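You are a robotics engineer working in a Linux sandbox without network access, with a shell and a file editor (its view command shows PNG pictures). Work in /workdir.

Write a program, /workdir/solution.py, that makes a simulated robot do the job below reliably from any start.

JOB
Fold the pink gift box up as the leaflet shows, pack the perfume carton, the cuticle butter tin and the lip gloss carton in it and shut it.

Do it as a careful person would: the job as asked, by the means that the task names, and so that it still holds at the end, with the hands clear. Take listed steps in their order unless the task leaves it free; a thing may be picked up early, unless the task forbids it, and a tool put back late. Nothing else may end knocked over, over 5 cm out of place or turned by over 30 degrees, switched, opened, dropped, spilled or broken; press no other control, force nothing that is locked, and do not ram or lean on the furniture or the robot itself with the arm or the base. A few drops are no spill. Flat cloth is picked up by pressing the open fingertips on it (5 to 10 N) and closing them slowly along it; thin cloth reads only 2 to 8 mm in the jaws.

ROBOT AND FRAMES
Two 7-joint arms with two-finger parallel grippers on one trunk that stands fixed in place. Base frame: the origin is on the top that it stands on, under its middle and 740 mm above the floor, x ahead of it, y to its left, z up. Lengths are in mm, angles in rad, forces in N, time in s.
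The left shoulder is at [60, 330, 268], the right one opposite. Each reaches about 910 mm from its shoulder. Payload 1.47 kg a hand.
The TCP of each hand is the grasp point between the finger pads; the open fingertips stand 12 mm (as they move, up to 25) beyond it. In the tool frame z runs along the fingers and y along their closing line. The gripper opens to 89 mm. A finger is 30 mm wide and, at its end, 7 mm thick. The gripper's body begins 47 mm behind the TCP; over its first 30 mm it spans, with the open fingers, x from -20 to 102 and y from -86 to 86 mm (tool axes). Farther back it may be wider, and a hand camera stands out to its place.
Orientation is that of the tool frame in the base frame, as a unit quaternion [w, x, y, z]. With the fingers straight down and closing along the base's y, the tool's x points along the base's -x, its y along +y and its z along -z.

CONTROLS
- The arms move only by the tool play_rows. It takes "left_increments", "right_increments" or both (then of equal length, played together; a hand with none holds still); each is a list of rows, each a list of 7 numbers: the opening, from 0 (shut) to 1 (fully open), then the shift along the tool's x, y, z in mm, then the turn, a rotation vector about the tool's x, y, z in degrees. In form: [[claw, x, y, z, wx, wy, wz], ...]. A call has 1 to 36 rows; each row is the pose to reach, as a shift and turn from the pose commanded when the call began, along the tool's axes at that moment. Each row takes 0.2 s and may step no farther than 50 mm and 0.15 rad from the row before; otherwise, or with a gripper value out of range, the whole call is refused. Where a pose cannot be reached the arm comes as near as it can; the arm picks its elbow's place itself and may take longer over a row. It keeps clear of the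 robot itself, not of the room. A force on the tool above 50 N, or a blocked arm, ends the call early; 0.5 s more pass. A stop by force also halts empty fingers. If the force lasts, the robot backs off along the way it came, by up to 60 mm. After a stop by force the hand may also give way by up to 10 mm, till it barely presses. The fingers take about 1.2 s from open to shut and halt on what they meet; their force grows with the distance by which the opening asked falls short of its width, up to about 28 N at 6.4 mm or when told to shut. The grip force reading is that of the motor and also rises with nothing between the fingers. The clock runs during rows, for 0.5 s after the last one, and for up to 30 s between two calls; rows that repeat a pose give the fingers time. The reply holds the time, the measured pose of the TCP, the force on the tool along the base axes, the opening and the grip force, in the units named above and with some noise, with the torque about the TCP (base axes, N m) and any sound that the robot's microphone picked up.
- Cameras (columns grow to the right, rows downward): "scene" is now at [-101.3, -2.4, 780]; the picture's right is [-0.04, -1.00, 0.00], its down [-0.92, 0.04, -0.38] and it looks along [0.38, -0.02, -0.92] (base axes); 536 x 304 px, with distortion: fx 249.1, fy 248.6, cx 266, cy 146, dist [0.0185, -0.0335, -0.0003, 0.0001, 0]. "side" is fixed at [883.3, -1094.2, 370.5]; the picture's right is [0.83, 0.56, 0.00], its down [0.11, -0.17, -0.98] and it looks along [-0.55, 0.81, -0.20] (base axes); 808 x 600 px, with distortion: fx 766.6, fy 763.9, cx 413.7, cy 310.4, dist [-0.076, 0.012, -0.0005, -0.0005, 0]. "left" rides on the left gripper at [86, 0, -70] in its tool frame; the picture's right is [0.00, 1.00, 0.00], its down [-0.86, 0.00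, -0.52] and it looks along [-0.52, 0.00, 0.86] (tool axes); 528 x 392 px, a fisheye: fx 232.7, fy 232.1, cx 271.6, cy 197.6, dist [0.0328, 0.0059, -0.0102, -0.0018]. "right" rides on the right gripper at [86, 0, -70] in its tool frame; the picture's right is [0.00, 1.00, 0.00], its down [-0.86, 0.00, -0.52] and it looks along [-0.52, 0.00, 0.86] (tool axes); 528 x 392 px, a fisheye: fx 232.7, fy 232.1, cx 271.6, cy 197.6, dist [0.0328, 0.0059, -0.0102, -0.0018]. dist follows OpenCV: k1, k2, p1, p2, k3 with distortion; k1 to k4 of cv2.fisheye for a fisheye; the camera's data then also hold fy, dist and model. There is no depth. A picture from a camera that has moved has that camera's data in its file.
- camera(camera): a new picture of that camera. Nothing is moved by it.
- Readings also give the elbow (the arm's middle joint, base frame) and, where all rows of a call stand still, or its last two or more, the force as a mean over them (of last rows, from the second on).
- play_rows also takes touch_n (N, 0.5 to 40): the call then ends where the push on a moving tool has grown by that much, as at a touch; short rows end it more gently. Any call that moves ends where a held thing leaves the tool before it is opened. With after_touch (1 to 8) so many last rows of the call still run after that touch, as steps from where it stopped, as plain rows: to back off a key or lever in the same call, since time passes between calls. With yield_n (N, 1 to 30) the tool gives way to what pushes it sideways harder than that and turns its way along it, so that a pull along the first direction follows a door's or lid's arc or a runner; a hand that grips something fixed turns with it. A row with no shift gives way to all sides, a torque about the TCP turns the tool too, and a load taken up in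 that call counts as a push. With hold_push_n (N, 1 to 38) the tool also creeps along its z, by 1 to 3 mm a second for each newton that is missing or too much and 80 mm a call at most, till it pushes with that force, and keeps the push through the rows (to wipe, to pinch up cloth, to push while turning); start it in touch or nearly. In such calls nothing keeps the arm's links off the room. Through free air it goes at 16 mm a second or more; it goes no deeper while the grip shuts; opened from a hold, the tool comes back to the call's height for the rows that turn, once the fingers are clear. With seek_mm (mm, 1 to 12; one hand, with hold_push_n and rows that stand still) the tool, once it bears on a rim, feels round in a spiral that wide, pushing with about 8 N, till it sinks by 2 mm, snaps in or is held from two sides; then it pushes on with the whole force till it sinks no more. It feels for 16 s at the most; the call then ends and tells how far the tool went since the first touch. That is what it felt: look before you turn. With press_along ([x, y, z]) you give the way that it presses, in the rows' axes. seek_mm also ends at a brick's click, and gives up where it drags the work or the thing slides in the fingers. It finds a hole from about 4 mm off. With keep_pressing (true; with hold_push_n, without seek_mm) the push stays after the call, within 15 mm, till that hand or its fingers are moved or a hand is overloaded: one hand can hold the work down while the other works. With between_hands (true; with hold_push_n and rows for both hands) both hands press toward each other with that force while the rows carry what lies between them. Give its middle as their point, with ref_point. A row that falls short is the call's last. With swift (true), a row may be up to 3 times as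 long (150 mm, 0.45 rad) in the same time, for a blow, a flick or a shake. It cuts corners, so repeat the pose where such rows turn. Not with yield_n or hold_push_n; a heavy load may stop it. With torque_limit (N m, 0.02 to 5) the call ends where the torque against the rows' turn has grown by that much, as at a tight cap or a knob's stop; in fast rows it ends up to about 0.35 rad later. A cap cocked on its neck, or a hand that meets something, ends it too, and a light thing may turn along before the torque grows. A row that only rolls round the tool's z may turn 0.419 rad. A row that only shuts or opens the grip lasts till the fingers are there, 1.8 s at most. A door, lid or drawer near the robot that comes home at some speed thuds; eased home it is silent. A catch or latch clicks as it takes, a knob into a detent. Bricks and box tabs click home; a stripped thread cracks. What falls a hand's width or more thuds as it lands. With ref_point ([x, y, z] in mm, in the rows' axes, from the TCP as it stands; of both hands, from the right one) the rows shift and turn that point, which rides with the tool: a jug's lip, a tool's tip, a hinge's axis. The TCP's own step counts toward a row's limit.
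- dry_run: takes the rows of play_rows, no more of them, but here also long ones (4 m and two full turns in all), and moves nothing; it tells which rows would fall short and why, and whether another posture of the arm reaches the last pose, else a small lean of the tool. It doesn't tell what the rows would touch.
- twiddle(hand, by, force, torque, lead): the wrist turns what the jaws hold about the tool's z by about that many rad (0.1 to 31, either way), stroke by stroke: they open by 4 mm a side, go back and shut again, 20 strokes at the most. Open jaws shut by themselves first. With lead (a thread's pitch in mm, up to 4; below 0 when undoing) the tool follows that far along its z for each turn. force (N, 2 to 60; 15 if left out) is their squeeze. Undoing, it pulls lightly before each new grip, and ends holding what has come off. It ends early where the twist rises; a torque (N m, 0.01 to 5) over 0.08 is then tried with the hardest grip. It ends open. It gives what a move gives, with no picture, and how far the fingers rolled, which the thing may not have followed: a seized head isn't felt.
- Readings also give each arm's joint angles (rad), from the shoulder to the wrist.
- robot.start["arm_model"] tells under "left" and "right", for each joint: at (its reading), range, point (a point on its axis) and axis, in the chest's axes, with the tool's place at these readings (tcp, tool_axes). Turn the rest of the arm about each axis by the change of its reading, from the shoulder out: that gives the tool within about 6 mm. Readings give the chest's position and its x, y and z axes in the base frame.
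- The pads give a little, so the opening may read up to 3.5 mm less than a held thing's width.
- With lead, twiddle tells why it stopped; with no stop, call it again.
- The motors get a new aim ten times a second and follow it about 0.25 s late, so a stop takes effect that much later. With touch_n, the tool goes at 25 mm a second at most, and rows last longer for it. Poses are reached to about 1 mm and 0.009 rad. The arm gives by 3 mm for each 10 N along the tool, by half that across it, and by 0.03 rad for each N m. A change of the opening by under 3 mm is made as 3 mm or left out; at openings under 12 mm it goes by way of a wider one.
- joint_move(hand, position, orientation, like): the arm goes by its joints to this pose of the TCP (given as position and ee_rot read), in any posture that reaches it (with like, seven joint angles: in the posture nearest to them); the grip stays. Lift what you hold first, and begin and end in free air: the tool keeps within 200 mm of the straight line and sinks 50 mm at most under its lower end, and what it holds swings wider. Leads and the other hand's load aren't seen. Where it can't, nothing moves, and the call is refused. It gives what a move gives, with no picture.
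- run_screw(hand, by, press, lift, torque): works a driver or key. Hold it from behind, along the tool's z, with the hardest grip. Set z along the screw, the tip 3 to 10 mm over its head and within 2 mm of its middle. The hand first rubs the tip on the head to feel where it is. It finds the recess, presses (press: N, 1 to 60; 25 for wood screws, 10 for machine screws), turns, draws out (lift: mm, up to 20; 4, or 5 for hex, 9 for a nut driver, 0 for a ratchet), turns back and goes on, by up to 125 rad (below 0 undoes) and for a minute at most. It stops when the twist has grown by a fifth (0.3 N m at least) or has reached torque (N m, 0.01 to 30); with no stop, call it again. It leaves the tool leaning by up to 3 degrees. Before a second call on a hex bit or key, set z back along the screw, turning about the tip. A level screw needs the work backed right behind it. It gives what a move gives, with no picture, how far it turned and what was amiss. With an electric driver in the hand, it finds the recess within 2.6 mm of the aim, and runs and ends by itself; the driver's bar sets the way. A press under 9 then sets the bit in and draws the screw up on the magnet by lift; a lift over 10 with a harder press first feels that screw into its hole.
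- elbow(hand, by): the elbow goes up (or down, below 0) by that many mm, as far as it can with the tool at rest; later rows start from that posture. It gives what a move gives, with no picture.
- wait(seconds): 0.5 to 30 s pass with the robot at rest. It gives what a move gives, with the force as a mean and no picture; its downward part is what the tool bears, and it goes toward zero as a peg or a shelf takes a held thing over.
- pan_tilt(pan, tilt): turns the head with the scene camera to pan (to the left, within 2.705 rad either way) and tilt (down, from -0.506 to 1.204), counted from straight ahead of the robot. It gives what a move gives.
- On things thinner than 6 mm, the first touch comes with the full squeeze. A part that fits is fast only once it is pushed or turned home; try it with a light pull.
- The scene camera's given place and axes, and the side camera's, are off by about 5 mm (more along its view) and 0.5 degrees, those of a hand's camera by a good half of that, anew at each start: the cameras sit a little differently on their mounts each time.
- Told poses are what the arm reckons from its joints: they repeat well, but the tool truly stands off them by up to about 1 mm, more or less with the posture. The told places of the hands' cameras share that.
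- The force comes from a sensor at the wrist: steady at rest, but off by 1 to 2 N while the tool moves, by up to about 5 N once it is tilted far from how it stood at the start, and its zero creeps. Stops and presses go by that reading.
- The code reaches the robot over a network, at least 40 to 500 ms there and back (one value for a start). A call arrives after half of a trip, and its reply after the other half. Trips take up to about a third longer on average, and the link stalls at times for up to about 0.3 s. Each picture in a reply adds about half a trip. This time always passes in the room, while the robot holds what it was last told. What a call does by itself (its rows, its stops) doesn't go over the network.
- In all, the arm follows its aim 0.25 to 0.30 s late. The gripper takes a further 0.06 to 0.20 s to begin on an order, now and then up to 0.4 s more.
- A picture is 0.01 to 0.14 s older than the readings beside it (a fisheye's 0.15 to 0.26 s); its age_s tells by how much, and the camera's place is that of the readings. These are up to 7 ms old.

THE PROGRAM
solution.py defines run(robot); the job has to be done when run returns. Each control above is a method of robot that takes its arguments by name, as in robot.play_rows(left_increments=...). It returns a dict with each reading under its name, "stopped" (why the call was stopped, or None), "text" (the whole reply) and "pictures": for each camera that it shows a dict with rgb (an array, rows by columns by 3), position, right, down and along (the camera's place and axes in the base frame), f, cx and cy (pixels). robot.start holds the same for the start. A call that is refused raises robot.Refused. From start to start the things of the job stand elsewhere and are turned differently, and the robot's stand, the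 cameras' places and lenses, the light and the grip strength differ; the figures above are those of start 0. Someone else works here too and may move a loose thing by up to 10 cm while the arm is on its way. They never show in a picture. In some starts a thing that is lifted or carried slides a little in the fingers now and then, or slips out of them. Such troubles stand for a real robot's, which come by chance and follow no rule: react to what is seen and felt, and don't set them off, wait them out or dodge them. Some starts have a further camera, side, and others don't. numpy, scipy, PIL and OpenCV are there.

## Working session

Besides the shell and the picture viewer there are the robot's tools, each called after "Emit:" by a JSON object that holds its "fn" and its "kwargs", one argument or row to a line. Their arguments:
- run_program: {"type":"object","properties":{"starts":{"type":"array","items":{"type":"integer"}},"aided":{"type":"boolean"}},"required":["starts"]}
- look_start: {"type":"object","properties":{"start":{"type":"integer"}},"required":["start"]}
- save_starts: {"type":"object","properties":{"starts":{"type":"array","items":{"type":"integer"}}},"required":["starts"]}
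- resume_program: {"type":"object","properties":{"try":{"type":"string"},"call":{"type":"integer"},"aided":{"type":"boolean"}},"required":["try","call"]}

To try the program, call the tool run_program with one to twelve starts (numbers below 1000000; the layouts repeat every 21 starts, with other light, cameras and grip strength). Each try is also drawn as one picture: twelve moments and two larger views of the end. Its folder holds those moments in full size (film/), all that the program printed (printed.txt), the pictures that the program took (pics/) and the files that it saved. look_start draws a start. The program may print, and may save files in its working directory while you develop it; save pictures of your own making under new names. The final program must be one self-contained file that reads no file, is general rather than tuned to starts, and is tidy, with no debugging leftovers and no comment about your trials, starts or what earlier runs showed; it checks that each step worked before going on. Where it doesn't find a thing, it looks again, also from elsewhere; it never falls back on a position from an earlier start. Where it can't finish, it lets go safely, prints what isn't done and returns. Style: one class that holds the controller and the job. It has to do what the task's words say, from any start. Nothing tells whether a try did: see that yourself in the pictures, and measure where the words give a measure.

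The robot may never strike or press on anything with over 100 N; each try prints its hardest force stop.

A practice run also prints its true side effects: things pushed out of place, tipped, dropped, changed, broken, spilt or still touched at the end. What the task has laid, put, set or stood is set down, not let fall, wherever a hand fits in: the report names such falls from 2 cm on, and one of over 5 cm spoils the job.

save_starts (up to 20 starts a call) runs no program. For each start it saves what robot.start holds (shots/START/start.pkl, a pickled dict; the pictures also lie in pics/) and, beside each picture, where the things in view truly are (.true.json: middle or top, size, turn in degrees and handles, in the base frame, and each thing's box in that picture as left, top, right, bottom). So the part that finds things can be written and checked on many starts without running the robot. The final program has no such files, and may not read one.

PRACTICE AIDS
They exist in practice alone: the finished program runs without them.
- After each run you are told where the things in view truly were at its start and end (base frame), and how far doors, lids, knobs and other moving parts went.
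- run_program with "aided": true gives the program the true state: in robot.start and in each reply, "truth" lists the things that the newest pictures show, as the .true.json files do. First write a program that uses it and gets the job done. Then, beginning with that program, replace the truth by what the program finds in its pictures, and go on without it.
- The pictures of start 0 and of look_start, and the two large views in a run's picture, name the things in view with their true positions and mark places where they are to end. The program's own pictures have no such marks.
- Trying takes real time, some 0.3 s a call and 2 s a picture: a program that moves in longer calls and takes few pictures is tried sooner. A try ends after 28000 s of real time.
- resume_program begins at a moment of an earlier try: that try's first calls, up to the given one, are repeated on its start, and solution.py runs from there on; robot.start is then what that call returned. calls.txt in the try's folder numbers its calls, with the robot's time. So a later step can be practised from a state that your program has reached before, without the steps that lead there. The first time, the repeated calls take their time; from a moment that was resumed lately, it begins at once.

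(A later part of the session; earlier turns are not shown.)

```bash
cd /workdir && awk -F'[# ]' '$2>=364 && $2<=520' runs/079_start50/full.txt | grep -v ' view \| route \|confirm' | cut -c1-230 | sed 's/\[[0-9]*\/[0-9]*\]//'
```

```text
#364  look 3 0.85 [240. 179.  90.] err u-0.3 v-1.3 y+0.3 i-=25+0
#364  STEP roll a side wall in
#364  114.5 right [241.3 178.7  90.3] None
#364  carry 0.8 [200.  20. 120.]
#376  look 1 0.92 [200.  19. 120.] err u-0.0 v-1.1 y+0.6 
#376  0.5 right [201.   19.5 120.6] None
#378  square left [ 1.2 -0.7  0.   2.9  0.3  0.9  1.5] [1.08, -0.675, 0.136, 2.902, 0.202, 0.911, 1.604] | back=72 | l[ 1. -0.  1.] r[-0.  0. -0.] [200.  19. 120.]
#385  nudged 2.7 | be+=88 i-=25 back=88 t-=3 | l[ 1. -0.  0.] r[-1.  1.  0.] [198.  15. 119.]
#387  between | be+=78 back=82 | l[ 0. -0.  1.] r[-1.  1.  0.] [198.  15. 119.]
#389  square 5.324867572708765 [ 1.1 -1.1 -7.5] | fe+=91 be+=91 front=92 back=89 | l[ 7.  2. 25.] r[-1.  1.  0.] [202.  18. 121.]
#391  caged | t-=4 | l[ 6.  1. 26.] r[-1.  1.  0.] [203.  18. 121.]
#393  raised | i-=40 t-=14 o-=90 fe-=90 be-=90 | l[ 6.  1. 28.] r[-3.  2.  5.] [203.  17. 121.]
#394  ridge [-85.4 -10.3  75.3] | t-=26 i-=47 | l[ 6.  0. 28.] r[-2.  3. 11.] [203.  17. 121.]
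#395  ridge [-82.9 -10.2  71.6] | t-=55 i-=37 | l[ 7.  1. 28.] r[-0.  1. 11.] [203.  17. 121.]
#396  ridge [-81.5 -10.3  69.1] | t-=71 i-=31 o-=90 | l[ 5.  0. 25.] r[-4.  1. 16.] [203.  17. 121.]
#397  ridge [-79.5 -10.7  67.7] | t-=73 i-=37 | l[ 6.  1. 28.] r[-4.  2. 17.] [203.  17. 121.]
#399  off | i-=26 t-=46 | l[ 5.  0. 26.] r[-1.  1. -0.] [203.  17. 121.]
#402  rolled | i-=109 t-=69 front=91 | l[ 4. -0. 26.] r[1. 1. 3.] [204.  17. 121.]
#403  shut 9.1 | i-=110 | l[ 4. -0. 26.] r[0. 1. 3.] [204.  16. 121.]
#404  centred 9.1 [-89.9  -9.9  12.9] |  | l[ 4. -0. 26.] r[-3.  1.  1.] [204.  16. 121.]
#405  open | i-=109 | l[ 6. -1. 29.] r[-1.  0. -0.] [204.  16. 121.]
#407  above |  | l[ 3. -1. 25.] r[-1.  0.  0.] [204.  16. 121.]
#409  pressed | t-=89 i-=47 o-=88 | l[ 3. -1. 26.] r[ 3. -2. 26.] [204.  16. 121.]
#417  square left [ 1.2 -0.5  0.   2.4 -0.2  1.2 -1.2] [1.271, -0.45, -0.084, 2.405, -0.04, 1.19, -1.405] | i-=51 back=82 front=84 be+=78 be-=82 fe+=80 t-=50 | l[ 1. -1.  0.] r[-0.  1. -0.] [204.  16. 121.]
#423  square right [ 0.9  0.6  0.   1.5 -0.1  1.6 -0.9] [0.719, 0.517, 0.075, 1.463, 0.08, 1.574, -0.997] | fe-=84 o-=51 | l[ 1. -1.  1.] r[-0.  1.  0.] [204.  16. 121.]
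#436  look 5 0.75 [204.  16. 121.] err u+0.6 v-1.7 y+0.3 front=84+1 back=82-1 lid=0+1 fe+=80-1 be+=78+2 fe-=84+2 be-=82+0 o-=51-2 t-=50+4 i-=51-3
#436  STEP roll a side wall in
#436  0.2 right [205.2  17.4 121.3] None
#444  nudged 2.7 | be+=89 o-=49 back=89 | l[ 1. -0.  2.] r[-1.  1.  0.] [203.  14. 120.]
#446  between | fe+=78 be+=78 | l[ 1. -1.  1.] r[-1.  1.  0.] [203.  14. 120.]
#448  square 5.4248675727087665 [ 1.2 -1.5 -8.2] | fe+=91 be+=91 o-=48 fe-=88 front=92 | l[ 8.  2. 28.] r[-1.  1.  0.] [205.  16. 121.]
#450  rolled | fe-=90 i-=114 o-=90 t-=66 be-=90 front=91 | l[ 6.  1. 27.] r[-1. -1.  0.] [206.  16. 121.]
#451  shut 9.1 |  | l[ 6.  1. 26.] r[-3. -0.  0.] [206.  16. 121.]
#451  centred 9.1 [-90.2 -10.3  11.5] |  | l[ 6.  1. 26.] r[-3. -0.  0.] [206.  16. 121.]
#452  open | i-=106 t-=67 | l[ 6.  1. 26.] r[-0.  1.  0.] [206.  16. 121.]
#454  above | i-=67 t-=49 fe-=88 o-=51 be-=86 | l[ 5. -0. 26.] r[-1.  0. -0.] [206.  16. 121.]
#456  pressed | i-=71 | l[ 5. -0. 26.] r[ 0.  1. 27.] [207.  16. 121.]
#465  square left [0.5 0.2 0.  2.  0.5 1.3 2.1] [0.557, 0.143, -0.044, 2.018, 0.394, 1.236, 2.105] | fe-=84 front=84 i-=68 be-=82 fe+=80 back=82 | l[ 1. -0.  0.] r[-1.  1. -0.] [207.  15. 121.]
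#474  look 5 0.84 [207.  15. 121.] err u-0.1 v-1.3 y+0.6 front=84+1 back=82-0 lid=0+0 fe+=80-2 be+=78+1 fe-=84+2 be-=82-0 o-=50-1 t-=48+4 i-=68-5
#474  STEP roll a side wall in
#474  0.2 right [208.1  15.6 121.6] None
#482  nudged 2.7 | be+=89 o-=50 back=88 | l[ 1. -1.  1.] r[-2.  1.  0.] [206.  13. 120.]
#484  between | fe+=79 be+=78 | l[ 1. -1.  1.] r[-2.  1.  0.] [206.  13. 120.]
#486  square 5.524867572708768 [ 1.  -1.3 -7.7] | fe+=91 be+=91 o-=48 fe-=88 front=92 back=90 | l[ 9.  1. 26.] r[-2.  1.  0.] [208.  15. 122.]
#488  rolled | i-=114 o-=90 fe-=90 t-=66 be-=90 | l[ 8.  0. 25.] r[-2. -0. -1.] [209.  15. 122.]
#489  shut 9.5 |  | l[ 7. -0. 27.] r[-2.  1.  0.] [209.  15. 122.]
#489  centred 9.5 [-90.5  -9.4  11.4] |  | l[ 7. -0. 27.] r[-2.  1.  0.] [209.  15. 122.]
#490  open | i-=107 t-=67 | l[ 7. -0. 27.] r[-0.  1.  0.] [209.  14. 122.]
#492  above | i-=68 t-=49 fe-=88 o-=51 be-=86 | l[ 6. -1. 26.] r[-1.  0.  0.] [209.  14. 122.]
#494  pressed | i-=71 | l[ 6.  1. 26.] r[ 0.  2. 29.] [209.  14. 122.]
#505  square left [0.5 0.2 0.  2.  0.5 1.3 2. ] [0.579, 0.162, -0.066, 1.995, 0.386, 1.244, 2.114] | fe-=84 front=84 i-=68 be-=82 fe+=80 back=82 | l[ 1. -1.  1.] r[-1.  1. -0.] [209.  14. 122.]
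#518  look 5 0.83 [209.  14. 122.] err u-0.4 v-1.4 y-0.1 front=84+1 back=82-0 lid=0+0 fe+=80-4 be+=78+2 fe-=84+2 be-=82-1 o-=51-2 t-=49+3 i-=68-5
#518  STEP roll a side wall in
#518  0.1 right [210.4  14.4 121.9] None
```

```bash
cd /workdir && for s in 42 44 45 47 51 52 54 58 55; do echo == $s; grep -E ' (square [0-9]|rolled|shut [0-9]+\.|centred|open|above|pressed \||! heard)' runs/079_start$s/full.txt | sed 's/\[[0-9]*\/[0-9]*\]//; s/ \[[-0-9. ]*\]$//; s/\([0-9]\.[0-9]\)[0-9]\{6,\}/\1/' | cut -c1-130 | head -15 | tr -s ' '; done
```

```text
== 42
#393 square 5.4 [ 0.8 -1.9 -7.9] | fe+=90 be+=90 front=90 back=90 | l[ 8. 6. 26.] r[ 1. -0. -1.]
#406 rolled | i-=105 o-=90 t-=70 | l[ 1. 3. 25.] r[4. 1. 6.]
#407 shut 9.2 | i-=109 | l[ 1. 3. 25.] r[-2. -2. 5.]
#410 centred 9.2 [-91. -12.4 14.2] | | l[ 2. 3. 27.] r[ 6. 1. -1.]
#411 open | i-=102 t-=77 | l[ 2. 3. 27.] r[ 2. -0. -1.]
#413 above | | l[ 2. 3. 27.] r[ 2. -1. -1.]
#414 * ! heard: click, click
#415 pressed | t-=95 i-=86 | l[ 1. 2. 27.] r[ 6. 3. 29.]
#542 rolled | i+=104 o+=90 t+=71 | l[1. 2. 6.] r[ 3. -1. -1.]
#543 shut 9.2 | i+=110 | l[1. 2. 5.] r[-1. 0. -1.]
#544 centred 9.2 [90.3 -9.5 13. ] | | l[ 1. 0. -0.] r[ 0. 0. -1.]
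#545 open | i+=101 t+=79 | l[ 0. 0. -2.] r[ 2. -0. -1.]
#547 above | | l[ 0. 0. -2.] r[ 1. -0. -1.]
#548 * ! heard: click, click
#549 pressed | t+=95 i+=86 | l[-3. -1. 27.] r[ 2. -0. -0.]
== 44
#451 square 5.3 [ 0.5 -1. -8.5] | fe+=90 be+=90 front=92 back=91 | l[ 8. 7. 28.] r[1. 2. 2.]
#464 rolled | i-=104 o-=90 t-=71 | l[-0. 2. 27.] r[6. 3. 9.]
#465 shut 9.7 | i-=109 | l[ 0. 2. 27.] r[-2. -1. 6.]
#467 centred 9.7 [-90.4 -11.3 14. ] | | l[ 0. 2. 27.] r[1. 1. 2.]
#468 open | i-=101 t-=78 | l[ 1. 2. 28.] r[0. 1. 2.]
#470 above | | l[-0. 2. 27.] r[-0. 1. 2.]
#471 * ! heard: click, click
#472 pressed | t-=92 i-=88 | l[-0. 2. 26.] r[ 4. 3. 30.]
#603 rolled | i+=100 o+=89 t+=73 | l[-3. -0. 7.] r[0. 2. 3.]
#604 shut 9.2 | i+=109 t+=71 | l[ 2. 1. 10.] r[-1. 2. 2.]
#605 centred 9.2 [ 89.9 -10.1 12.9] | | l[-0. 0. 4.] r[-0. 2. 2.]
#606 open | i+=102 t+=77 | l[-0. 0. 3.] r[-0. 2. 2.]
#608 above | | l[1. 0. 3.] r[0. 2. 2.]
#609 * ! heard: click, click
#610 pressed | t+=85 i+=94 | l[-5. -0. 25.] r[1. 2. 4.]
== 45
#511 square 5.5 [ 0.6 -1.3 -8.2] | fe+=90 be+=91 front=92 back=90 | l[ 9. 5. 27.] r[-0. 0. -0.]
#524 rolled | i-=109 o-=90 t-=69 | l[ 4. 3. 25.] r[-1. -1. 6.]
#525 shut 9.2 | t-=72 | l[ 3. 3. 25.] r[-4. -1. 8.]
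#528 centred 9.2 [-90.5 -10.9 14.1] | | l[ 2. 2. 25.] r[ 4. 1. -1.]
#529 open | i-=101 t-=78 | l[ 4. 2. 28.] r[-0. 0. 0.]
#531 above | | l[ 3. 2. 26.] r[0. 0. 0.]
#532 * ! heard: click, click
#533 pressed | t-=95 i-=86 | l[ 3. 2. 27.] r[ 3. 1. 30.]
#654 rolled | i+=108 t+=70 | l[1. 1. 6.] r[ 0. -0. -0.]
#655 shut 9.2 | i+=109 t+=71 | l[2. 0. 6.] r[-1. 0. -1.]
#658 centred 9.2 [ 90. -11.3 15.3] | | l[2. 0. 0.] r[-1. -0. 0.]
#659 open | i+=103 t+=76 | l[ 1. -0. 2.] r[ 0. 0. -1.]
#661 above | | l[ 1. -0. 2.] r[ 0. -0. -1.]
#662 * ! heard: click, click
#663 pressed | t+=87 i+=93 o+=90 | l[-5. -1. 25.] r[ 1. -1. 1.]
== 47
#363 square 5.4 [ 0.7 -0.6 -8.3] | fe+=90 be+=90 front=92 back=90 | l[ 7. 6. 27.] r[0. 0. 0.]
#376 rolled | i-=106 o-=90 t-=70 | l[ 2. 3. 28.] r[4. 1. 8.]
#377 shut 9.2 | i-=109 t-=72 | l[ 1. 3. 27.] r[ 1. -1. 6.]
#379 centred 9.2 [-89.5 -11.2 14. ] | | l[ 2. 3. 27.] r[1. 0. 0.]
#380 open | i-=101 t-=78 | l[ 1. 2. 26.] r[ 0. -0. -0.]
#382 above | | l[ 1. 2. 25.] r[ 0. -0. 0.]
#383 * ! heard: click, click
#384 pressed | t-=93 i-=88 | l[ 1. 2. 26.] r[ 4. 1. 27.]
#506 rolled | i+=106 o+=90 t+=70 | l[-0. 1. 7.] r[ 1. -1. 0.]
#507 shut 9.2 | i+=107 t+=73 | l[1. 2. 6.] r[-1. 0. -0.]
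#509 centred 9.2 [ 89.7 -10.2 12.9] | | l[ 1. -1. -0.] r[-1. 0. -0.]
#510 open | i+=101 t+=79 | l[ 0. -0. 0.] r[ 0. 0. -0.]
#512 above | | l[ 0. -0. 0.] r[ 0. -0. -0.]
#513 * ! heard: click, click
#514 pressed | t+=92 i+=87 | l[-5. -3. 24.] r[ 2. -0. 1.]
== 51
#380 square 5.6 [ 1.3 -1. -7.3] | fe+=90 be+=90 front=92 back=90 | l[ 8. 6. 27.] r[-0. -0. -1.]
#394 rolled | i-=109 o-=90 t-=69 | l[ 3. 5. 27.] r[2. 2. 8.]
#395 shut 9.3 | t-=72 | l[ 3. 4. 28.] r[-0. -2. 5.]
#398 centred 9.3 [-89.8 -11.1 14.1] | | l[ 3. 4. 28.] r[-1. -3. -1.]
#399 open | i-=101 t-=78 | l[ 2. 3. 26.] r[ 0. 0. -1.]
#401 above | | l[ 3. 3. 28.] r[-0. -0. -1.]
#402 * ! heard: click, click
#403 pressed | t-=92 i-=88 | l[ 2. 3. 27.] r[ 5. 3. 27.]
#487 rolled | i+=108 t+=70 | l[ 2. -1. 8.] r[-1. -1. 0.]
#488 shut 9.3 | o+=90 t+=71 | l[2. 1. 7.] r[-1. 0. -0.]
#490 centred 9.3 [ 89.8 -10.9 13.7] | | l[ 1. -0. 1.] r[-0. 0. -0.]
#491 open | i+=101 t+=78 | l[ 1. -0. 1.] r[ 0. 0. -0.]
#493 above | | l[ 1. -0. 1.] r[0. 1. 0.]
#494 * ! heard: click, click
#495 pressed | t+=95 i+=86 | l[-2. 2. 27.] r[ 2. -0. 0.]
== 52
#447 square 5.7 [ 0.7 -1.3 -6.5] | fe+=91 be+=91 front=91 back=89 | l[ 9. 4. 29.] r[ 1. -1. -0.]
#460 rolled | i-=105 o-=90 t-=70 | l[ 4. 1. 28.] r[ 1. -0. 7.]
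#461 shut 9.2 | i-=109 t-=71 | l[ 4. 1. 28.] r[-4. 0. 8.]
#462 centred 9.2 [-90.8 -11.6 14. ] | | l[ 3. 0. 28.] r[ 3. -1. -0.]
#463 open | i-=100 t-=79 | l[ 4. 1. 28.] r[ 0. -1. -0.]
#465 above | | l[ 4. 1. 28.] r[ 0. -1. -0.]
#466 * ! heard: click, click
#467 pressed | t-=95 i-=86 | l[ 2. 2. 27.] r[ 3. 2. 28.]
#588 rolled | i+=101 o+=89 t+=72 | l[-2. 2. 8.] r[ 2. -1. -0.]
#589 shut 9.2 | i+=108 t+=72 | l[ 1. -1. 6.] r[-1. -0. -0.]
#592 centred 9.2 [ 90.4 -11. 13.6] | | l[ 1. 0. -1.] r[-0. -1. -0.]
#593 open | i+=101 t+=78 | l[ 0. -0. -1.] r[ 1. -1. -1.]
#595 above | | l[ 0. 0. -0.] r[ 1. -1. -0.]
#596 * ! heard: click, click
#597 pressed | t+=95 i+=85 | l[-3. 4. 28.] r[ 1. -1. 0.]
== 54
#440 square 5.4 [ 0.5 0.8 -7.5] | fe+=90 be+=90 front=92 back=90 | l[ 1. 2. -2.] r[ 3. 7. 26.]
#454 rolled | i-=106 o-=90 t-=70 | l[ 4. -2. 6.] r[ 1. 4. 26.]
#455 shut 9.2 | i-=109 t-=71 | l[ 1. -0. 5.] r[ 1. 4. 28.]
#457 centred 9.2 [-90.1 -9.7 14. ] | | l[ 2. 1. -0.] r[ 1. 4. 27.]
#458 open | i-=103 t-=76 | l[0. 0. 1.] r[ 1. 4. 27.]
#460 above | | l[0. 0. 1.] r[ 0. 4. 26.]
#461 * ! heard: click, click
#462 pressed | t-=95 i-=86 | l[ 1. 5. 25.] r[ 1. 4. 27.]
#593 rolled | i+=105 o+=90 t+=70 | l[-4. 3. 8.] r[ 3. -1. -0.]
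#594 shut 9.2 | i+=106 t+=74 | l[-2. 1. 4.] r[1. 0. 0.]
#596 centred 9.2 [ 90.3 -10. 14.4] | | l[-1. 0. -1.] r[2. 1. 0.]
#597 open | i+=101 t+=78 | l[-0. 1. -0.] r[ 0. 0. -0.]
#599 above | | l[-0. 0. -0.] r[ 0. 0. -0.]
#600 * ! heard: click, click
#601 pressed | t+=94 i+=86 | l[-1. 0. 28.] r[0. 0. 0.]
== 58
#503 square 5.4 [ 1. -1.6 -7.8] | fe+=91 be+=91 front=92 back=90 | l[ 8. 5. 28.] r[-0. 1. -1.]
#516 rolled | i-=105 o-=90 t-=70 | l[ 2. 2. 26.] r[3. 1. 6.]
#517 shut 9.3 | i-=110 | l[ 2. 2. 25.] r[-2. -0. 7.]
#518 centred 9.3 [-90.2 -10.4 14.9] | | l[ 2. 2. 25.] r[-0. 3. -0.]
#519 open | i-=107 t-=72 | l[ 2. 3. 28.] r[ 0. 1. -0.]
#521 above | t-=73 i-=106 | l[ 2. 3. 27.] r[-0. 0. -0.]
#523 * ! heard: click, click
#523 pressed | t-=95 i-=86 | l[ 2. 2. 27.] r[ 1. 2. 30.]
#650 rolled | i+=103 o+=90 t+=71 | l[-3. 1. 9.] r[ 1. -2. -1.]
#651 shut 9.3 | i+=109 | l[1. 0. 8.] r[-0. -1. -0.]
#653 centred 9.3 [ 89.9 -10.6 14.7] | | l[ 0. -1. -0.] r[-0. 0. -0.]
#654 open | i+=103 t+=76 | l[ 0. -1. 1.] r[-1. -0. -0.]
#656 above | | l[ 0. -1. 1.] r[-1. -0. -0.]
#657 * ! heard: click, click
#658 pressed | t+=95 i+=86 | l[-0. -2. 27.] r[-0. 0. -0.]
== 55
#428 square 5.7 [ 2.3 -1.6 -7.7] | be+=89 back=90 | l[ 8. 3. 28.] r[ 0. 1. -1.]
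#441 rolled | fe-=90 i-=108 t-=70 | l[ 2. 3. 27.] r[2. 1. 3.]
#442 shut 9.6 | i-=110 t-=70 | l[ 2. 3. 27.] r[-2. 1. 4.]
#443 centred 9.6 [-89.3 -10.1 14.4] | | l[ 2. 3. 27.] r[ 1. -0. -1.]
#444 open | i-=109 | l[ 3. 3. 27.] r[-1. 1. -0.]
#446 above | o+=1 | l[ 3. 3. 27.] r[-0. 1. -0.]
#448 pressed | t-=70 | l[ 1. 2. 26.] r[ 3. 3. 28.]
#487 square 5.7 [ 2.5 -1.4 -7.9] | be+=89 | l[ 9. 2. 26.] r[-0. 1. -1.]
#489 rolled | fe-=90 i-=110 o-=90 t-=69 front=81 | l[ 8. 3. 28.] r[-7. -0. 1.]
#490 shut 9.6 | | l[ 7. 3. 28.] r[-4. -0. 1.]
#491 centred 9.6 [-91.7 -11.7 11.9] | | l[ 7. 4. 28.] r[ 0. 0. -0.]
#492 open | i-=105 | l[ 7. 3. 27.] r[0. 1. 0.]
#494 above | i-=66 fe-=82 t-=48 o-=52 be-=87 | l[ 5. 3. 26.] r[-1. 1. -0.]
#496 pressed | i-=76 fe-=85 t-=41 o-=53 front=82 | l[ 4. 3. 26.] r[ 1. 2. 30.]
#523 square 5.9 [ 2.6 -1.4 -7.8] | be+=89 | l[ 7. 2. 26.] r[ 0. 1. -1.]
```

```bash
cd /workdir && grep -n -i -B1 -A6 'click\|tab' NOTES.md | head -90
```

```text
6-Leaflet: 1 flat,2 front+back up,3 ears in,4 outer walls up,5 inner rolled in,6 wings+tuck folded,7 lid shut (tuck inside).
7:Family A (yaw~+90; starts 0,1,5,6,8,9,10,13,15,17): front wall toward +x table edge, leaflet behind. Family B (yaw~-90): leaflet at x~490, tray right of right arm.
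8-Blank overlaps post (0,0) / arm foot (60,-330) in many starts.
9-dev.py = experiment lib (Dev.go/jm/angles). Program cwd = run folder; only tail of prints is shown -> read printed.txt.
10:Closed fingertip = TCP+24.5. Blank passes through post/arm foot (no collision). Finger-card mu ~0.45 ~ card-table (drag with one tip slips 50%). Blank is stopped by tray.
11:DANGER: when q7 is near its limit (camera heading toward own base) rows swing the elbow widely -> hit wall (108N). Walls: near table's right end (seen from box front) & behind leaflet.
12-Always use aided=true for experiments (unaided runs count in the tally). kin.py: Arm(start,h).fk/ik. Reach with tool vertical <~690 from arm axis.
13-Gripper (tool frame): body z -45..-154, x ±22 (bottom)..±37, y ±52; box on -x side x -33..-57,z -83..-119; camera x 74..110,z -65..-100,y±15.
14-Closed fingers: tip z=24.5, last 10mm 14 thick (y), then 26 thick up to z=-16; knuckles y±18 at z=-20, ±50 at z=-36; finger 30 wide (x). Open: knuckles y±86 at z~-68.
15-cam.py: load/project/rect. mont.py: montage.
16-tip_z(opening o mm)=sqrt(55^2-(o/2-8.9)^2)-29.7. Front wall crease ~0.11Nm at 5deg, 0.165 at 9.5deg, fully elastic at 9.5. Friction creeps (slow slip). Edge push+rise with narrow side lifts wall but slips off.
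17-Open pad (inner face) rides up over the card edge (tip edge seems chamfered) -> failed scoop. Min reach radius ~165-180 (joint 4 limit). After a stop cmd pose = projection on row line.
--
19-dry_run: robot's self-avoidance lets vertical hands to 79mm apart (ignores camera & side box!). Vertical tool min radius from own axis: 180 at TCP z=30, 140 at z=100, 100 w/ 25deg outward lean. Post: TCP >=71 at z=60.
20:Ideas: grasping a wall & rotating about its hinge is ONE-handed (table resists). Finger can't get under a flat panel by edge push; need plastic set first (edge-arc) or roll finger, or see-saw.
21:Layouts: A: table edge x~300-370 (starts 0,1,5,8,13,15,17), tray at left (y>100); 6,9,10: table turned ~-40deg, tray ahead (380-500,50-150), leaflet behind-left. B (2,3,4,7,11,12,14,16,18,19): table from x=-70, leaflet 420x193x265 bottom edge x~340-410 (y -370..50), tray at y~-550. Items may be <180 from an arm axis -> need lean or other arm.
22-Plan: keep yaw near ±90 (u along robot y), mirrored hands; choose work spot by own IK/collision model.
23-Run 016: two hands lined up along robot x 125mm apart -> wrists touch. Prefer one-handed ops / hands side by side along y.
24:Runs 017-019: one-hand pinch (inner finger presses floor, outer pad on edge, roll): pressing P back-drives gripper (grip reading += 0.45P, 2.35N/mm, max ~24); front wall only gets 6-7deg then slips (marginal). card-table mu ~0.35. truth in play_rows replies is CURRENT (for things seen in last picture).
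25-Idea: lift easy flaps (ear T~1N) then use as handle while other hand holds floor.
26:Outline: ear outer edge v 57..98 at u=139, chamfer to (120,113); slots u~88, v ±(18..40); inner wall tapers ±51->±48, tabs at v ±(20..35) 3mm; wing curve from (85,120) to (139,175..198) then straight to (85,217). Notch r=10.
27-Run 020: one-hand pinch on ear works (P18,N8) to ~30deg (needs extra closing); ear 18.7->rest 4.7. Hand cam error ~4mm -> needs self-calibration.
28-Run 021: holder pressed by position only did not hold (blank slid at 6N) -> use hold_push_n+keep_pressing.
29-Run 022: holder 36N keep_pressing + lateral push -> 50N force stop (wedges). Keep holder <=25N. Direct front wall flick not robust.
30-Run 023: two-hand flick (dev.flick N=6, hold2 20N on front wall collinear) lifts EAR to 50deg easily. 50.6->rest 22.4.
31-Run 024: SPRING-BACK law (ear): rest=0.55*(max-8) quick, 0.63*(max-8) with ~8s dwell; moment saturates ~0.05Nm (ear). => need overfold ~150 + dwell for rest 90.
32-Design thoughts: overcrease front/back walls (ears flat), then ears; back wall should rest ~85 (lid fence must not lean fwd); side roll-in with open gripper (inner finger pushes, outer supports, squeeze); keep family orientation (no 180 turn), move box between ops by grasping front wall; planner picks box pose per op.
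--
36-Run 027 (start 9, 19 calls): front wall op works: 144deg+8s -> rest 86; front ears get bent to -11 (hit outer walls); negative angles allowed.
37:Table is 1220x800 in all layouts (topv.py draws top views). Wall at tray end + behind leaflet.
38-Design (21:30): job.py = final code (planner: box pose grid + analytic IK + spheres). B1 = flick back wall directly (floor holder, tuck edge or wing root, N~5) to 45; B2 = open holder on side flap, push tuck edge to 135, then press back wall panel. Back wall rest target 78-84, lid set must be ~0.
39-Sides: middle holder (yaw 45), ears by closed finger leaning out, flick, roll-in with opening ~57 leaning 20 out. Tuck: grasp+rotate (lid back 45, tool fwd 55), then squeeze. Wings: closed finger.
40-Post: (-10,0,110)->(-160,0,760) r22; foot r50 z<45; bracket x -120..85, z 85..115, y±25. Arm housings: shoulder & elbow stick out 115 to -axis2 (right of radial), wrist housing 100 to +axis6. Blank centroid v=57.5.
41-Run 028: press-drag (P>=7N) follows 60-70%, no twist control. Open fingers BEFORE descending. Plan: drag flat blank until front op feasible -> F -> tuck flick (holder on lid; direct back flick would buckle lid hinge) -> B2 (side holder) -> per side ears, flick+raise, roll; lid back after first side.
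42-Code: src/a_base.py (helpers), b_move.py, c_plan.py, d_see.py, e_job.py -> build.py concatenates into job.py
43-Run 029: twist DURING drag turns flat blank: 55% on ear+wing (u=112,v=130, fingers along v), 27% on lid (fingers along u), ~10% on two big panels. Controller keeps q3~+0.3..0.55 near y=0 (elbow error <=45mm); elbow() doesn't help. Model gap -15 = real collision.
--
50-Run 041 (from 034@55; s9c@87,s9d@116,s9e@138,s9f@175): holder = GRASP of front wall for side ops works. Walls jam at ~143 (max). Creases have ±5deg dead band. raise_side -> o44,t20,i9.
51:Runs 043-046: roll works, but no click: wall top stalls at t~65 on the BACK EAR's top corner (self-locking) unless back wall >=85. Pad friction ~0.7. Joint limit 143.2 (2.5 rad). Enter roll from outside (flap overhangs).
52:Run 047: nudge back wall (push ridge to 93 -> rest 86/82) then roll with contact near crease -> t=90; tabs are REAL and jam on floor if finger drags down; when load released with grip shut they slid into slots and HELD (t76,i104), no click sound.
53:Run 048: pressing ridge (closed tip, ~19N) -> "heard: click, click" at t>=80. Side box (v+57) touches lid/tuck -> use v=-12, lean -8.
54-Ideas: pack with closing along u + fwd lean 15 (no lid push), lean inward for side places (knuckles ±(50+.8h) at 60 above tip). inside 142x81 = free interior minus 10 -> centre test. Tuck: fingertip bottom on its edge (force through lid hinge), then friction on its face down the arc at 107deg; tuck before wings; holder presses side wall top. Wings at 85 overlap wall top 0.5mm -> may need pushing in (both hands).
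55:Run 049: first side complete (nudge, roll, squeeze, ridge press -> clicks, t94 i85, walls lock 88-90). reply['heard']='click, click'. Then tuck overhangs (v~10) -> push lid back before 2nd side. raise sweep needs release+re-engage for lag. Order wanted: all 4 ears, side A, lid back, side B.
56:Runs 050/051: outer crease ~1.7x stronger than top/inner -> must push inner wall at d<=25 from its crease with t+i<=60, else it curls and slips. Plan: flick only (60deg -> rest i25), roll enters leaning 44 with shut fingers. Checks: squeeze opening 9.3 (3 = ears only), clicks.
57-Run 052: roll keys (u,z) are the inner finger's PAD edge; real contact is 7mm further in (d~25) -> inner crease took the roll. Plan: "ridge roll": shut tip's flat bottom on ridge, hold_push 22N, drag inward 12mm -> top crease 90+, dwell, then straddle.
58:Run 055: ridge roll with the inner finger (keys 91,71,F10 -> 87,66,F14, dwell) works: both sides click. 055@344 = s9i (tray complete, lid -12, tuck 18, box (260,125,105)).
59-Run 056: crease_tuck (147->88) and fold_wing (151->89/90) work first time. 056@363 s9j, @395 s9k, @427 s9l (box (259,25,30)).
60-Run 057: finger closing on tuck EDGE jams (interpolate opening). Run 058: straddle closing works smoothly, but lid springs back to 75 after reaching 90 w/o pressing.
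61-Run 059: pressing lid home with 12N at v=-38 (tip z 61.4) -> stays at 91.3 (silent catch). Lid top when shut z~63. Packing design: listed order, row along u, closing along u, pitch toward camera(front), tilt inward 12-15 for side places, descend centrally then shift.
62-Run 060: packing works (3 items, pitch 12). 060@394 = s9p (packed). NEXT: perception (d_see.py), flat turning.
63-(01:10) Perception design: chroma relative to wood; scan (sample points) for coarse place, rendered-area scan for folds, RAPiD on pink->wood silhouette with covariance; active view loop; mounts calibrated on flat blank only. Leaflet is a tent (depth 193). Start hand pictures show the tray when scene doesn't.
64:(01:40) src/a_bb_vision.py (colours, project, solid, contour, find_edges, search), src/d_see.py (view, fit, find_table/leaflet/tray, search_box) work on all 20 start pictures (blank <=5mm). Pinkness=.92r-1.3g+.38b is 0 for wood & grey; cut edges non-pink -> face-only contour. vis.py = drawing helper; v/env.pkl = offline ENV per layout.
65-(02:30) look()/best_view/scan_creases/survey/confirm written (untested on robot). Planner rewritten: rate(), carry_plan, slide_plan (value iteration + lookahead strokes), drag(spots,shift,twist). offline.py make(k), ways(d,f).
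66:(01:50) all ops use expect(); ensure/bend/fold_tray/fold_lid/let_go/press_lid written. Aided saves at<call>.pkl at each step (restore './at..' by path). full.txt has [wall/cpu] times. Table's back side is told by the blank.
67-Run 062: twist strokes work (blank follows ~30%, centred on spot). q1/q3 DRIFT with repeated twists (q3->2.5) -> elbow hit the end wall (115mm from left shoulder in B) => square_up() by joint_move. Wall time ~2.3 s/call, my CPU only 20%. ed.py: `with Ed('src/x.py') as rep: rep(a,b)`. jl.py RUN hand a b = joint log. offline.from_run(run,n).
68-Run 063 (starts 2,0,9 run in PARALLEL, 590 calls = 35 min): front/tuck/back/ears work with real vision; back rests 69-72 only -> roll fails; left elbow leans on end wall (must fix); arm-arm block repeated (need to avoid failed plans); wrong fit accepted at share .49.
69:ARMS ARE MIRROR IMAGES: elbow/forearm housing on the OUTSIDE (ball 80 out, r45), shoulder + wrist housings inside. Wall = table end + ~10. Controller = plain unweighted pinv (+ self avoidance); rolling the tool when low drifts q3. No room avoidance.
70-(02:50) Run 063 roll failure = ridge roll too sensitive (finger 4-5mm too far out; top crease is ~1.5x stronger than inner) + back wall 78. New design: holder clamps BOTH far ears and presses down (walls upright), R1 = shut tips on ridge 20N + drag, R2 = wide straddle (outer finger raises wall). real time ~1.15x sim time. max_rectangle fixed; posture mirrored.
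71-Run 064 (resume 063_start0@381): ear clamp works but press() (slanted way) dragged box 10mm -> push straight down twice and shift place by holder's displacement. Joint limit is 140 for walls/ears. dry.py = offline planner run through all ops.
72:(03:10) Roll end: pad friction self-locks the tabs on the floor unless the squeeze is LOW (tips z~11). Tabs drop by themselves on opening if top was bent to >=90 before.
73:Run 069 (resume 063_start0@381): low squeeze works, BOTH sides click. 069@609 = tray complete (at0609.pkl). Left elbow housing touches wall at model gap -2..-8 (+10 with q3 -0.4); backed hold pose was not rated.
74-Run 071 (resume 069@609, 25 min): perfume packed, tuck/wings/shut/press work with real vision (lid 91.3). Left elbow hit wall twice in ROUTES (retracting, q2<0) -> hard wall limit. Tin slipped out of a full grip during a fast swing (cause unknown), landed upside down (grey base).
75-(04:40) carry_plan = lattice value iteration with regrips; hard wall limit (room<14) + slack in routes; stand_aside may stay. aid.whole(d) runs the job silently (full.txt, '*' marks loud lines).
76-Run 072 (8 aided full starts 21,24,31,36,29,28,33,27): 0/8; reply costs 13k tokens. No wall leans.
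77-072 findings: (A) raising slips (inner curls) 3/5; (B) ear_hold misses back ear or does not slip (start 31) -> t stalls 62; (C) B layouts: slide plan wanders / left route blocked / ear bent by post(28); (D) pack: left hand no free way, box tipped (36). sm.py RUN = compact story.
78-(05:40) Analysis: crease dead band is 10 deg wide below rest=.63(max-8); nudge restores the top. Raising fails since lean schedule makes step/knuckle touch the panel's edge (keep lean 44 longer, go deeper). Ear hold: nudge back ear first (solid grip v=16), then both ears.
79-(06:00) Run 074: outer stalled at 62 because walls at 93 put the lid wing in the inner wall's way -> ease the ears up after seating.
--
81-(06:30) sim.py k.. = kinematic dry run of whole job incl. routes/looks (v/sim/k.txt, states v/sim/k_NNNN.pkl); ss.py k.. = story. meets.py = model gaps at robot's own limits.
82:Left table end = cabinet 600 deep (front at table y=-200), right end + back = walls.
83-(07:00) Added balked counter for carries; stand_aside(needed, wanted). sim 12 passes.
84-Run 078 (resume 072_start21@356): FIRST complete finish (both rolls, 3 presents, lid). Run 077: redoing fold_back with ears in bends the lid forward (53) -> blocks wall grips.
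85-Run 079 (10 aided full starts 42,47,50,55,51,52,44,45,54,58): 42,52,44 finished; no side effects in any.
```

```bash
cd /workdir && for s in 42 44 45 47 51 52 54 58 55; do echo == $s; grep -E ' (raised|ridge|off) ' runs/079_start$s/full.txt | sed 's/\[[0-9]*\/[0-9]*\]//; s/ \[[-0-9. ]*\]$//; s/\([0-9]\.[0-9]\)[0-9]\{6,\}/\1/' | cut -c1-130 | head -12 | tr -s ' '; done; grep -h -o 'grip[^,]*' runs/079_start50/*.txt | head -3
```

```text
== 42
#397 raised | t-=19 i-=45 o-=90 fe-=90 be-=90 | l[ 5. 5. 26.] r[-3. 2. 4.]
#398 ridge [-84.6 -10.5 74.4] | t-=36 | l[ 5. 5. 26.] r[ 1. 1. 11.]
#399 ridge [-83.3 -10.6 70. ] | t-=72 i-=34 o-=89 | l[ 5. 5. 25.] r[ 1. 0. 11.]
#400 ridge [-80.1 -9.7 64.5] | t-=95 o-=88 | l[ 5. 4. 25.] r[ 2. -2. 6.]
#401 ridge [-78.2 -9.2 61.8] | t-=96 i-=37 | l[ 6. 5. 28.] r[ 3. -0. 5.]
#403 off | i-=28 t-=57 | l[ 4. 4. 26.] r[ 2. -0. -1.]
#533 raised | i+=37 t+=21 o+=90 fe+=90 be+=90 | l[3. 1. 2.] r[-2. 0. -0.]
#534 ridge [ 84.8 -10.1 74.6] | t+=35 i+=39 | l[3. 1. 6.] r[-2. -1. -1.]
#535 ridge [ 82.6 -10.2 72.1] | t+=55 i+=32 | l[1. 0. 9.] r[-2. -0. -1.]
#536 ridge [ 79.9 -10.1 67.4] | t+=85 i+=29 | l[ 0. -2. 8.] r[-2. -0. -1.]
#537 ridge [78.1 -8.4 62.7] | t+=98 o+=89 | l[-0. -1. 4.] r[ 0. -0. -1.]
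#539 off | i+=24 t+=57 | l[ 0. 0. -2.] r[ 2. -1. -1.]
== 44
#455 raised | i-=39 t-=14 o-=90 fe-=90 be-=90 | l[ 5. 5. 28.] r[-4. 2. 6.]
#456 ridge [-84.7 -10.9 75.2] | t-=28 i-=46 | l[ 5. 5. 28.] r[-0. 3. 14.]
#457 ridge [-83.2 -10.8 72.3] | t-=56 i-=34 o-=89 | l[ 5. 5. 28.] r[ 1. 1. 14.]
#458 ridge [-79.9 -9.9 65. ] | t-=94 i-=31 o-=88 | l[ 4. 5. 27.] r[ 1. -0. 11.]
#459 ridge [-77.4 -9.5 62.5] | t-=97 i-=33 | l[ 4. 5. 27.] r[ 2. -0. 8.]
#461 off | i-=26 t-=57 | l[ 3. 4. 26.] r[1. 1. 2.]
#594 raised | i+=45 t+=14 o+=90 fe+=90 be+=90 | l[3. 0. 7.] r[-3. 1. 2.]
#595 ridge [ 84.8 -10.6 75.6] | t+=24 i+=49 | l[ 3. 1. 12.] r[-3. 2. 2.]
#596 ridge [ 82.6 -10.6 73.1] | t+=42 i+=44 | l[ 2. 1. 14.] r[-3. 2. 2.]
#597 ridge [ 80.3 -10.7 68.8] | t+=75 i+=36 | l[ 0. 0. 13.] r[-1. 2. 2.]
#598 ridge [ 79. -10.4 64. ] | t+=91 i+=35 o+=88 be+=89 | l[-0. -0. 9.] r[-0. 2. 2.]
#600 off | i+=29 t+=52 | l[-0. -0. 2.] r[-0. 2. 2.]
== 45
#515 raised | i-=34 t-=18 o-=90 fe-=90 be-=90 | l[ 7. 4. 27.] r[-2. 1. 4.]
#516 ridge [-84. -10.1 75.3] | t-=30 i-=40 | l[ 6. 5. 27.] r[-0. -0. 10.]
#517 ridge [-82.7 -10.2 70.9] | t-=62 i-=31 o-=89 | l[ 6. 4. 27.] r[-0. -2. 10.]
#518 ridge [-79.6 -8.4 64.7] | t-=94 i-=27 o-=88 | l[ 6. 4. 27.] r[ 1. -3. 6.]
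#519 ridge [-78.3 -8.1 62.6] | t-=98 | l[ 6. 4. 27.] r[ 0. -0. 6.]
#521 off | i-=22 t-=57 | l[ 5. 4. 26.] r[-0. -0. -0.]
#645 raised | i+=43 t+=13 o+=90 fe+=90 be+=90 | l[4. 0. 5.] r[-3. 0. -0.]
#646 ridge [ 84.4 -11. 75.7] | t+=25 i+=48 | l[ 4. 1. 10.] r[-3. -0. -0.]
#647 ridge [ 82.3 -11. 73.6] | t+=44 i+=41 | l[ 3. 0. 12.] r[-2. 1. -0.]
#648 ridge [ 80.1 -11.1 69.3] | t+=70 i+=36 | l[ 2. -1. 10.] r[-2. -0. -0.]
#649 ridge [ 78.8 -10.9 66. ] | t+=88 i+=32 | l[ 1. -1. 10.] r[-1. -1. -0.]
#651 off | i+=27 t+=53 | l[ 2. 0. -0.] r[ 0. 0. -0.]
== 47
#367 raised | t-=15 i-=44 o-=90 fe-=90 be-=90 | l[ 5. 5. 27.] r[-4. 1. 4.]
#368 ridge [-84.8 -10.2 75.3] | t-=25 i-=51 | l[ 5. 5. 27.] r[-1. 3. 12.]
#369 ridge [-83.3 -10. 70.7] | t-=67 i-=35 o-=88 | l[ 5. 5. 27.] r[ 0. 1. 12.]
#370 ridge [-80. -9.5 65.1] | t-=97 i-=34 | l[ 5. 5. 27.] r[ 1. -2. 8.]
#371 ridge [-77.4 -9.2 62.3] | i-=36 | l[ 4. 5. 27.] r[ 3. -0. 6.]
#373 off | i-=28 t-=56 | l[ 3. 4. 25.] r[ 0. -0. -0.]
#497 raised | i+=37 t+=18 o+=90 fe+=90 be+=90 | l[5. 1. 4.] r[-2. -1. 0.]
#498 ridge [ 84.7 -10.8 74.8] | t+=34 i+=40 | l[ 3. 1. 10.] r[-2. 1. 1.]
#499 ridge [ 82.3 -10.7 72. ] | t+=57 i+=32 | l[ 2. 1. 12.] r[-3. -0. -0.]
#500 ridge [ 79.7 -10.4 66.6] | t+=90 i+=30 | l[ 0. -2. 10.] r[-2. 0. -0.]
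#501 ridge [77.6 -8.6 62.8] | t+=96 i+=32 o+=88 | l[-1. -0. 6.] r[ 0. 0. -0.]
#503 off | i+=25 t+=56 | l[ 0. -0. 0.] r[-0. -0. -0.]
== 51
#385 raised | t-=15 i-=45 o-=90 fe-=90 be-=90 | l[ 4. 5. 27.] r[-4. 2. 5.]
#386 ridge [-84.5 -10.6 74.8] | t-=32 i-=47 | l[ 4. 5. 27.] r[-1. 4. 13.]
#387 ridge [-82.5 -10.7 70.9] | t-=68 i-=34 o-=89 | l[ 4. 5. 26.] r[ 0. 2. 11.]
#388 ridge [-80.2 -10. 65.1] | t-=97 o-=88 | l[ 4. 5. 27.] r[ 1. -1. 8.]
#389 ridge [-77.9 -9.7 62.7] | t-=98 i-=36 | l[ 4. 5. 26.] r[ 2. -0. 7.]
#391 off | i-=29 t-=57 | l[ 3. 3. 25.] r[-0. -1. -1.]
#478 raised | i+=39 t+=17 o+=90 fe+=90 be+=90 | l[5. 0. 6.] r[-3. 1. 0.]
#479 ridge [ 84. -11.7 75.5] | t+=31 i+=43 | l[ 2. 1. 11.] r[-3. 0. -1.]
#480 ridge [ 81.5 -11.5 72.5] | t+=55 i+=34 | l[ 0. 1. 13.] r[-3. 0. 0.]
#481 ridge [ 79.8 -11.7 66.7] | t+=92 i+=30 o+=89 | l[ 1. -2. 10.] r[-3. -1. -1.]
#482 ridge [ 78. -10.9 63.5] | t+=96 | l[ 0. -1. 7.] r[ 0. -0. -0.]
#484 off | i+=25 t+=56 | l[-0. -0. 2.] r[ 0. -0. -1.]
== 52
#451 raised | t-=17 i-=43 o-=90 fe-=90 be-=90 | l[ 7. 3. 27.] r[-4. 0. 3.]
#452 ridge [-85.2 -10.3 74.7] | t-=30 i-=46 | l[ 7. 3. 27.] r[-1. 1. 11.]
#453 ridge [-82.8 -10.4 70.6] | t-=65 i-=33 o-=90 | l[ 7. 3. 27.] r[ 1. 1. 12.]
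#454 ridge [-79.9 -10. 64.2] | t-=96 i-=32 o-=88 | l[ 6. 3. 27.] r[ 1. -3. 6.]
#455 ridge [-78.1 -9.1 62. ] | i-=34 | l[ 6. 3. 27.] r[ 2. -1. 5.]
#457 off | i-=26 t-=57 | l[ 5. 2. 26.] r[ 1. -1. -0.]
#579 raised | t+=15 i+=44 o+=90 fe+=90 be+=90 | l[4. 1. 4.] r[-3. -0. 1.]
#580 ridge [84.6 -9.8 74.3] | t+=34 i+=45 | l[ 1. 2. 12.] r[-2. -0. 0.]
#581 ridge [ 82. -10.3 70.9] | t+=63 i+=34 | l[ 0. 1. 12.] r[-2. -0. 0.]
#582 ridge [80.7 -9.7 64.1] | t+=96 i+=33 o+=88 | l[-1. -2. 6.] r[ 0. -0. -1.]
#583 ridge [78.7 -9. 61.8] | i+=36 | l[-1. -1. 5.] r[ 1. -1. -1.]
#585 off | i+=28 t+=57 | l[ 0. -1. -2.] r[ 1. -0. -0.]
== 54
#445 raised | i-=40 t-=12 o-=90 fe-=90 be-=90 | l[-3. 1. 2.] r[ 3. 7. 26.]
#446 ridge [-86.1 -9.9 75.8] | t-=22 i-=50 | l[-2. 1. 10.] r[ 3. 7. 27.]
#447 ridge [-82. -9.8 71.5] | t-=61 i-=36 | l[ 0. 1. 13.] r[ 3. 7. 27.]
#448 ridge [-76.8 -11.7 62.6] | t-=92 i-=39 o-=88 | l[2. 2. 6.] r[ 3. 6. 26.]
#449 ridge [-76. -11.8 61.2] | i-=42 | l[ 1. -1. 6.] r[ 3. 7. 26.]
#451 off | i-=28 t-=53 | l[ 1. 2. -1.] r[ 2. 6. 27.]
#584 raised | i+=36 t+=14 o+=90 fe+=90 be+=90 | l[ 3. -0. 2.] r[-2. -1. 1.]
#585 ridge [ 85.2 -10.5 75.4] | t+=25 i+=46 | l[ 0. 1. 10.] r[-2. -0. 0.]
#586 ridge [ 82.7 -10.7 72. ] | t+=53 i+=35 | l[-1. -0. 12.] r[-2. -0. 0.]
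#587 ridge [79.3 -9.1 64.7] | t+=93 i+=31 o+=88 | l[-1. -1. 7.] r[-2. -0. 0.]
#588 ridge [76.6 -9.3 62. ] | t+=94 i+=35 | l[-1. 0. 5.] r[-1. -0. 0.]
#590 off | i+=26 t+=56 | l[-1. -1. -2.] r[ 0. -0. -0.]
== 58
#507 raised | i-=41 t-=14 o-=90 fe-=90 be-=90 | l[ 6. 3. 28.] r[-3. 1. 3.]
#508 ridge [-84.7 -9.3 75.4] | t-=25 i-=50 | l[ 6. 3. 28.] r[ 0. 4. 12.]
#509 ridge [-82.9 -9.6 70.8] | t-=64 i-=36 o-=88 | l[ 6. 3. 28.] r[-0. 1. 11.]
#510 ridge [-80. -9.6 67.9] | t-=76 i-=35 | l[ 6. 3. 28.] r[-2. 1. 15.]
#511 ridge [-77.8 -9. 64.7] | t-=86 i-=40 | l[ 6. 3. 28.] r[ 0. -0. 9.]
#513 off | i-=28 t-=52 | l[ 5. 2. 27.] r[-0. 1. -0.]
#641 raised | i+=42 t+=12 o+=90 fe+=90 be+=90 | l[ 4. -0. 4.] r[-3. -0. -0.]
#642 ridge [ 85.1 -11.6 75.5] | t+=22 i+=51 | l[ 3. -1. 10.] r[-4. -1. 1.]
#643 ridge [ 81.7 -11.5 71.6] | t+=56 i+=38 | l[ 0. -2. 13.] r[-3. -0. -0.]
#644 ridge [77.7 -8.5 63.2] | t+=92 i+=37 o+=88 | l[-0. -2. 6.] r[-2. 0. -0.]
#645 ridge [75.9 -8.6 61.1] | i+=40 | l[-0. 0. 5.] r[ 0. -0. -0.]
#647 off | i+=28 t+=52 | l[ 0. -1. 1.] r[-1. -0. -0.]
== 55
#432 raised | i-=42 t-=15 fe-=90 o-=90 be-=90 front=80 | l[ 3. 3. 26.] r[-5. 1. 2.]
#433 ridge [-85.2 -10. 75.4] | t-=28 i-=47 | l[ 3. 3. 25.] r[-2. 2. 10.]
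#434 ridge [-82.7 -10.2 71.7] | t-=57 i-=38 fe-=90 | l[ 3. 3. 25.] r[ 0. 0. 12.]
#435 ridge [-80.6 -10.4 69.3] | t-=66 i-=42 fe-=92 | l[ 3. 3. 28.] r[-4. 0. 16.]
#436 ridge [-77.5 -10.3 65.3] | t-=78 i-=44 front=81 | l[ 3. 3. 28.] r[-0. 0. 12.]
#438 off | i-=27 front=82 t-=48 | l[ 3. 3. 28.] r[-0. 1. -0.]
```

```bash
cd /workdir && awk -F'[# ]' '$2>=185 && $2<=290' runs/079_start55/full.txt | grep -v ' route \|square' | cut -c1-250 | sed 's/\[[0-9]*\/[0-9]*\]//'; sed -n '210,226p' runs/079_start55/calls.txt
```

```text
#187   view left 0.92 0.92 146 err u-0.5 v+1.4 y+0.3 fe+=-32+31
#191   view right 0.83 0.83 294 err u-0.9 v+0.7 y+0.1 fe+=-32+31 w+=0-4 w-=0-4
#197   view right 0.86 0.92 391 err u-1.1 v+0.7 y+0.1 tuck=26-5 fe+=-32+31 w+=0-4 w-=0-3
#197 * look 3 0.86 [ 179.  -59. -135.] err u-1.1 v+0.7 y+0.1 back=81+1 lid=1+1 tuck=26-5 fe+=-32+31 be+=-1-1 w+=0-4 be-=-1-1 w-=0-3
#197  STEP turn a front ear in
#197  38.8 left [180.3 -58.7 225.1] None
#197  carry 0.6 [ 240. -140.   90.]
#202   confirm left 0.81 39 err u-0.3 v-1.1 y+0.0 tuck=26-5 fe+=-32+31 w+=0-4 w-=0-3
#212   view left 0.82 0.82 148 err u+1.2 v-1.0 y+0.4 back=75+4 tuck=26-5 fe+=-32+31 w+=0-4 w-=0-3
#212 * look 1 0.82 [ 239. -140.   90.] err u+1.2 v-1.0 y+0.4 back=75+4 tuck=26-5 fe+=-32+31 w+=0-4 w-=0-3
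#212  0.0 left [ 240.  -138.8   90.4] None
#217   confirm right 0.81 44 err u+0.2 v-0.8 y+0.3 back=75+3 tuck=26-5 fe+=-32+31 w+=0-4 w-=0-3
#222 * PRINT Trying again to turn a front ear in: something is in the way of the left hand
#232   view right 0.84 0.84 127 err u+1.1 v-1.8 y+0.4 tuck=26-5 fe+=-32+116 w+=0-4 w-=0-3
#235   view right 0.77 0.77 267 err u+1.3 v-1.8 y+0.3 tuck=26-5 fe+=-32+116 w-=0-3
#236   view left 0.75 0.64 352 err u+1.2 v-2.0 y+0.2 tuck=26-5 fe+=-32+116 w-=0-3
#236 * look 3 0.75 [ 239. -141.   90.] err u+1.2 v-2.0 y+0.2 front=83+0 tuck=26-5 fe+=-32+116 w-=0-3
#236  STEP turn a back ear in
#236  153.6 right [ 241.  -139.8   90.2] None
#236  carry 0.9 [200. -40.   0.]
#241   confirm left 0.71 13 err u+1.2 v-1.3 y+0.5 tuck=26-5 fe+=-32+116 w-=0-3
#250   view left 0.73 0.73 127 err u+1.2 v-1.0 y+0.0 tuck=26-5 fe+=-32+116 w-=0-3
#250 * look 1 0.73 [198. -39.   0.] err u+1.2 v-1.0 y+0.0 tuck=26-5 fe+=-32+116 w-=0-3
#250  0.3 right [199.2 -40.    0. ] None
#255   confirm left 0.78 14 err u+0.6 v-0.7 y-0.0 tuck=26-5 fe+=-32+116 w-=0-3
#263  ear | be+=138 back=78 | l[-1.  0.  0.] r[ 0. -0.  0.] [198. -39.   0.]
#274   view right 0.82 0.82 120 err u+0.9 v-0.3 y+0.1 tuck=26-5 fe+=-32+115 w-=0-3
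#277   view right 0.83 0.81 237 err u+1.1 v-0.9 y+0.2 tuck=26-5 fe+=-32+115 w-=0-3
#282   view right 0.74 0.60 400 err u+1.4 v-0.7 y+0.3 tuck=26-5 fe+=-32+116 w-=0-3
#283   view left 0.71 0.47 471 err u+1.8 v-0.7 y+0.3 tuck=26-5 fe+=-32+116 w-=0-3
#285   view right 0.69 0.62 598 err u+1.8 v-0.6 y+0.2 tuck=26-4 fe+=-32+116 w-=0-3
#285 * look 5 0.69 [198. -39.   0.] err u+1.8 v-0.6 y+0.2 back=71+1 tuck=26-4 fe+=-32+116 be+=79+2 w+=0+1 w-=0-3
#285  STEP turn a front ear in
#285  22.9 right [199.8 -39.6   0.2] None
#285  carry 1.3 [ 200. -100.  135.]
210 532.7 s play_rows
211 537.5 s play_rows
212 537.6 s camera
213 541.4 s play_rows
214 546.3 s play_rows
215 547.3 s joint_move
216 548.3 s play_rows
217 548.4 s camera
218 549.5 s play_rows
219 551.8 s play_rows
220 553.6 s play_rows
221 560.0 s play_rows
222 562.2 s play_rows
223 563.4 s play_rows
224 565.0 s play_rows
225 566.2 s play_rows
226 573.5 s play_rows
```

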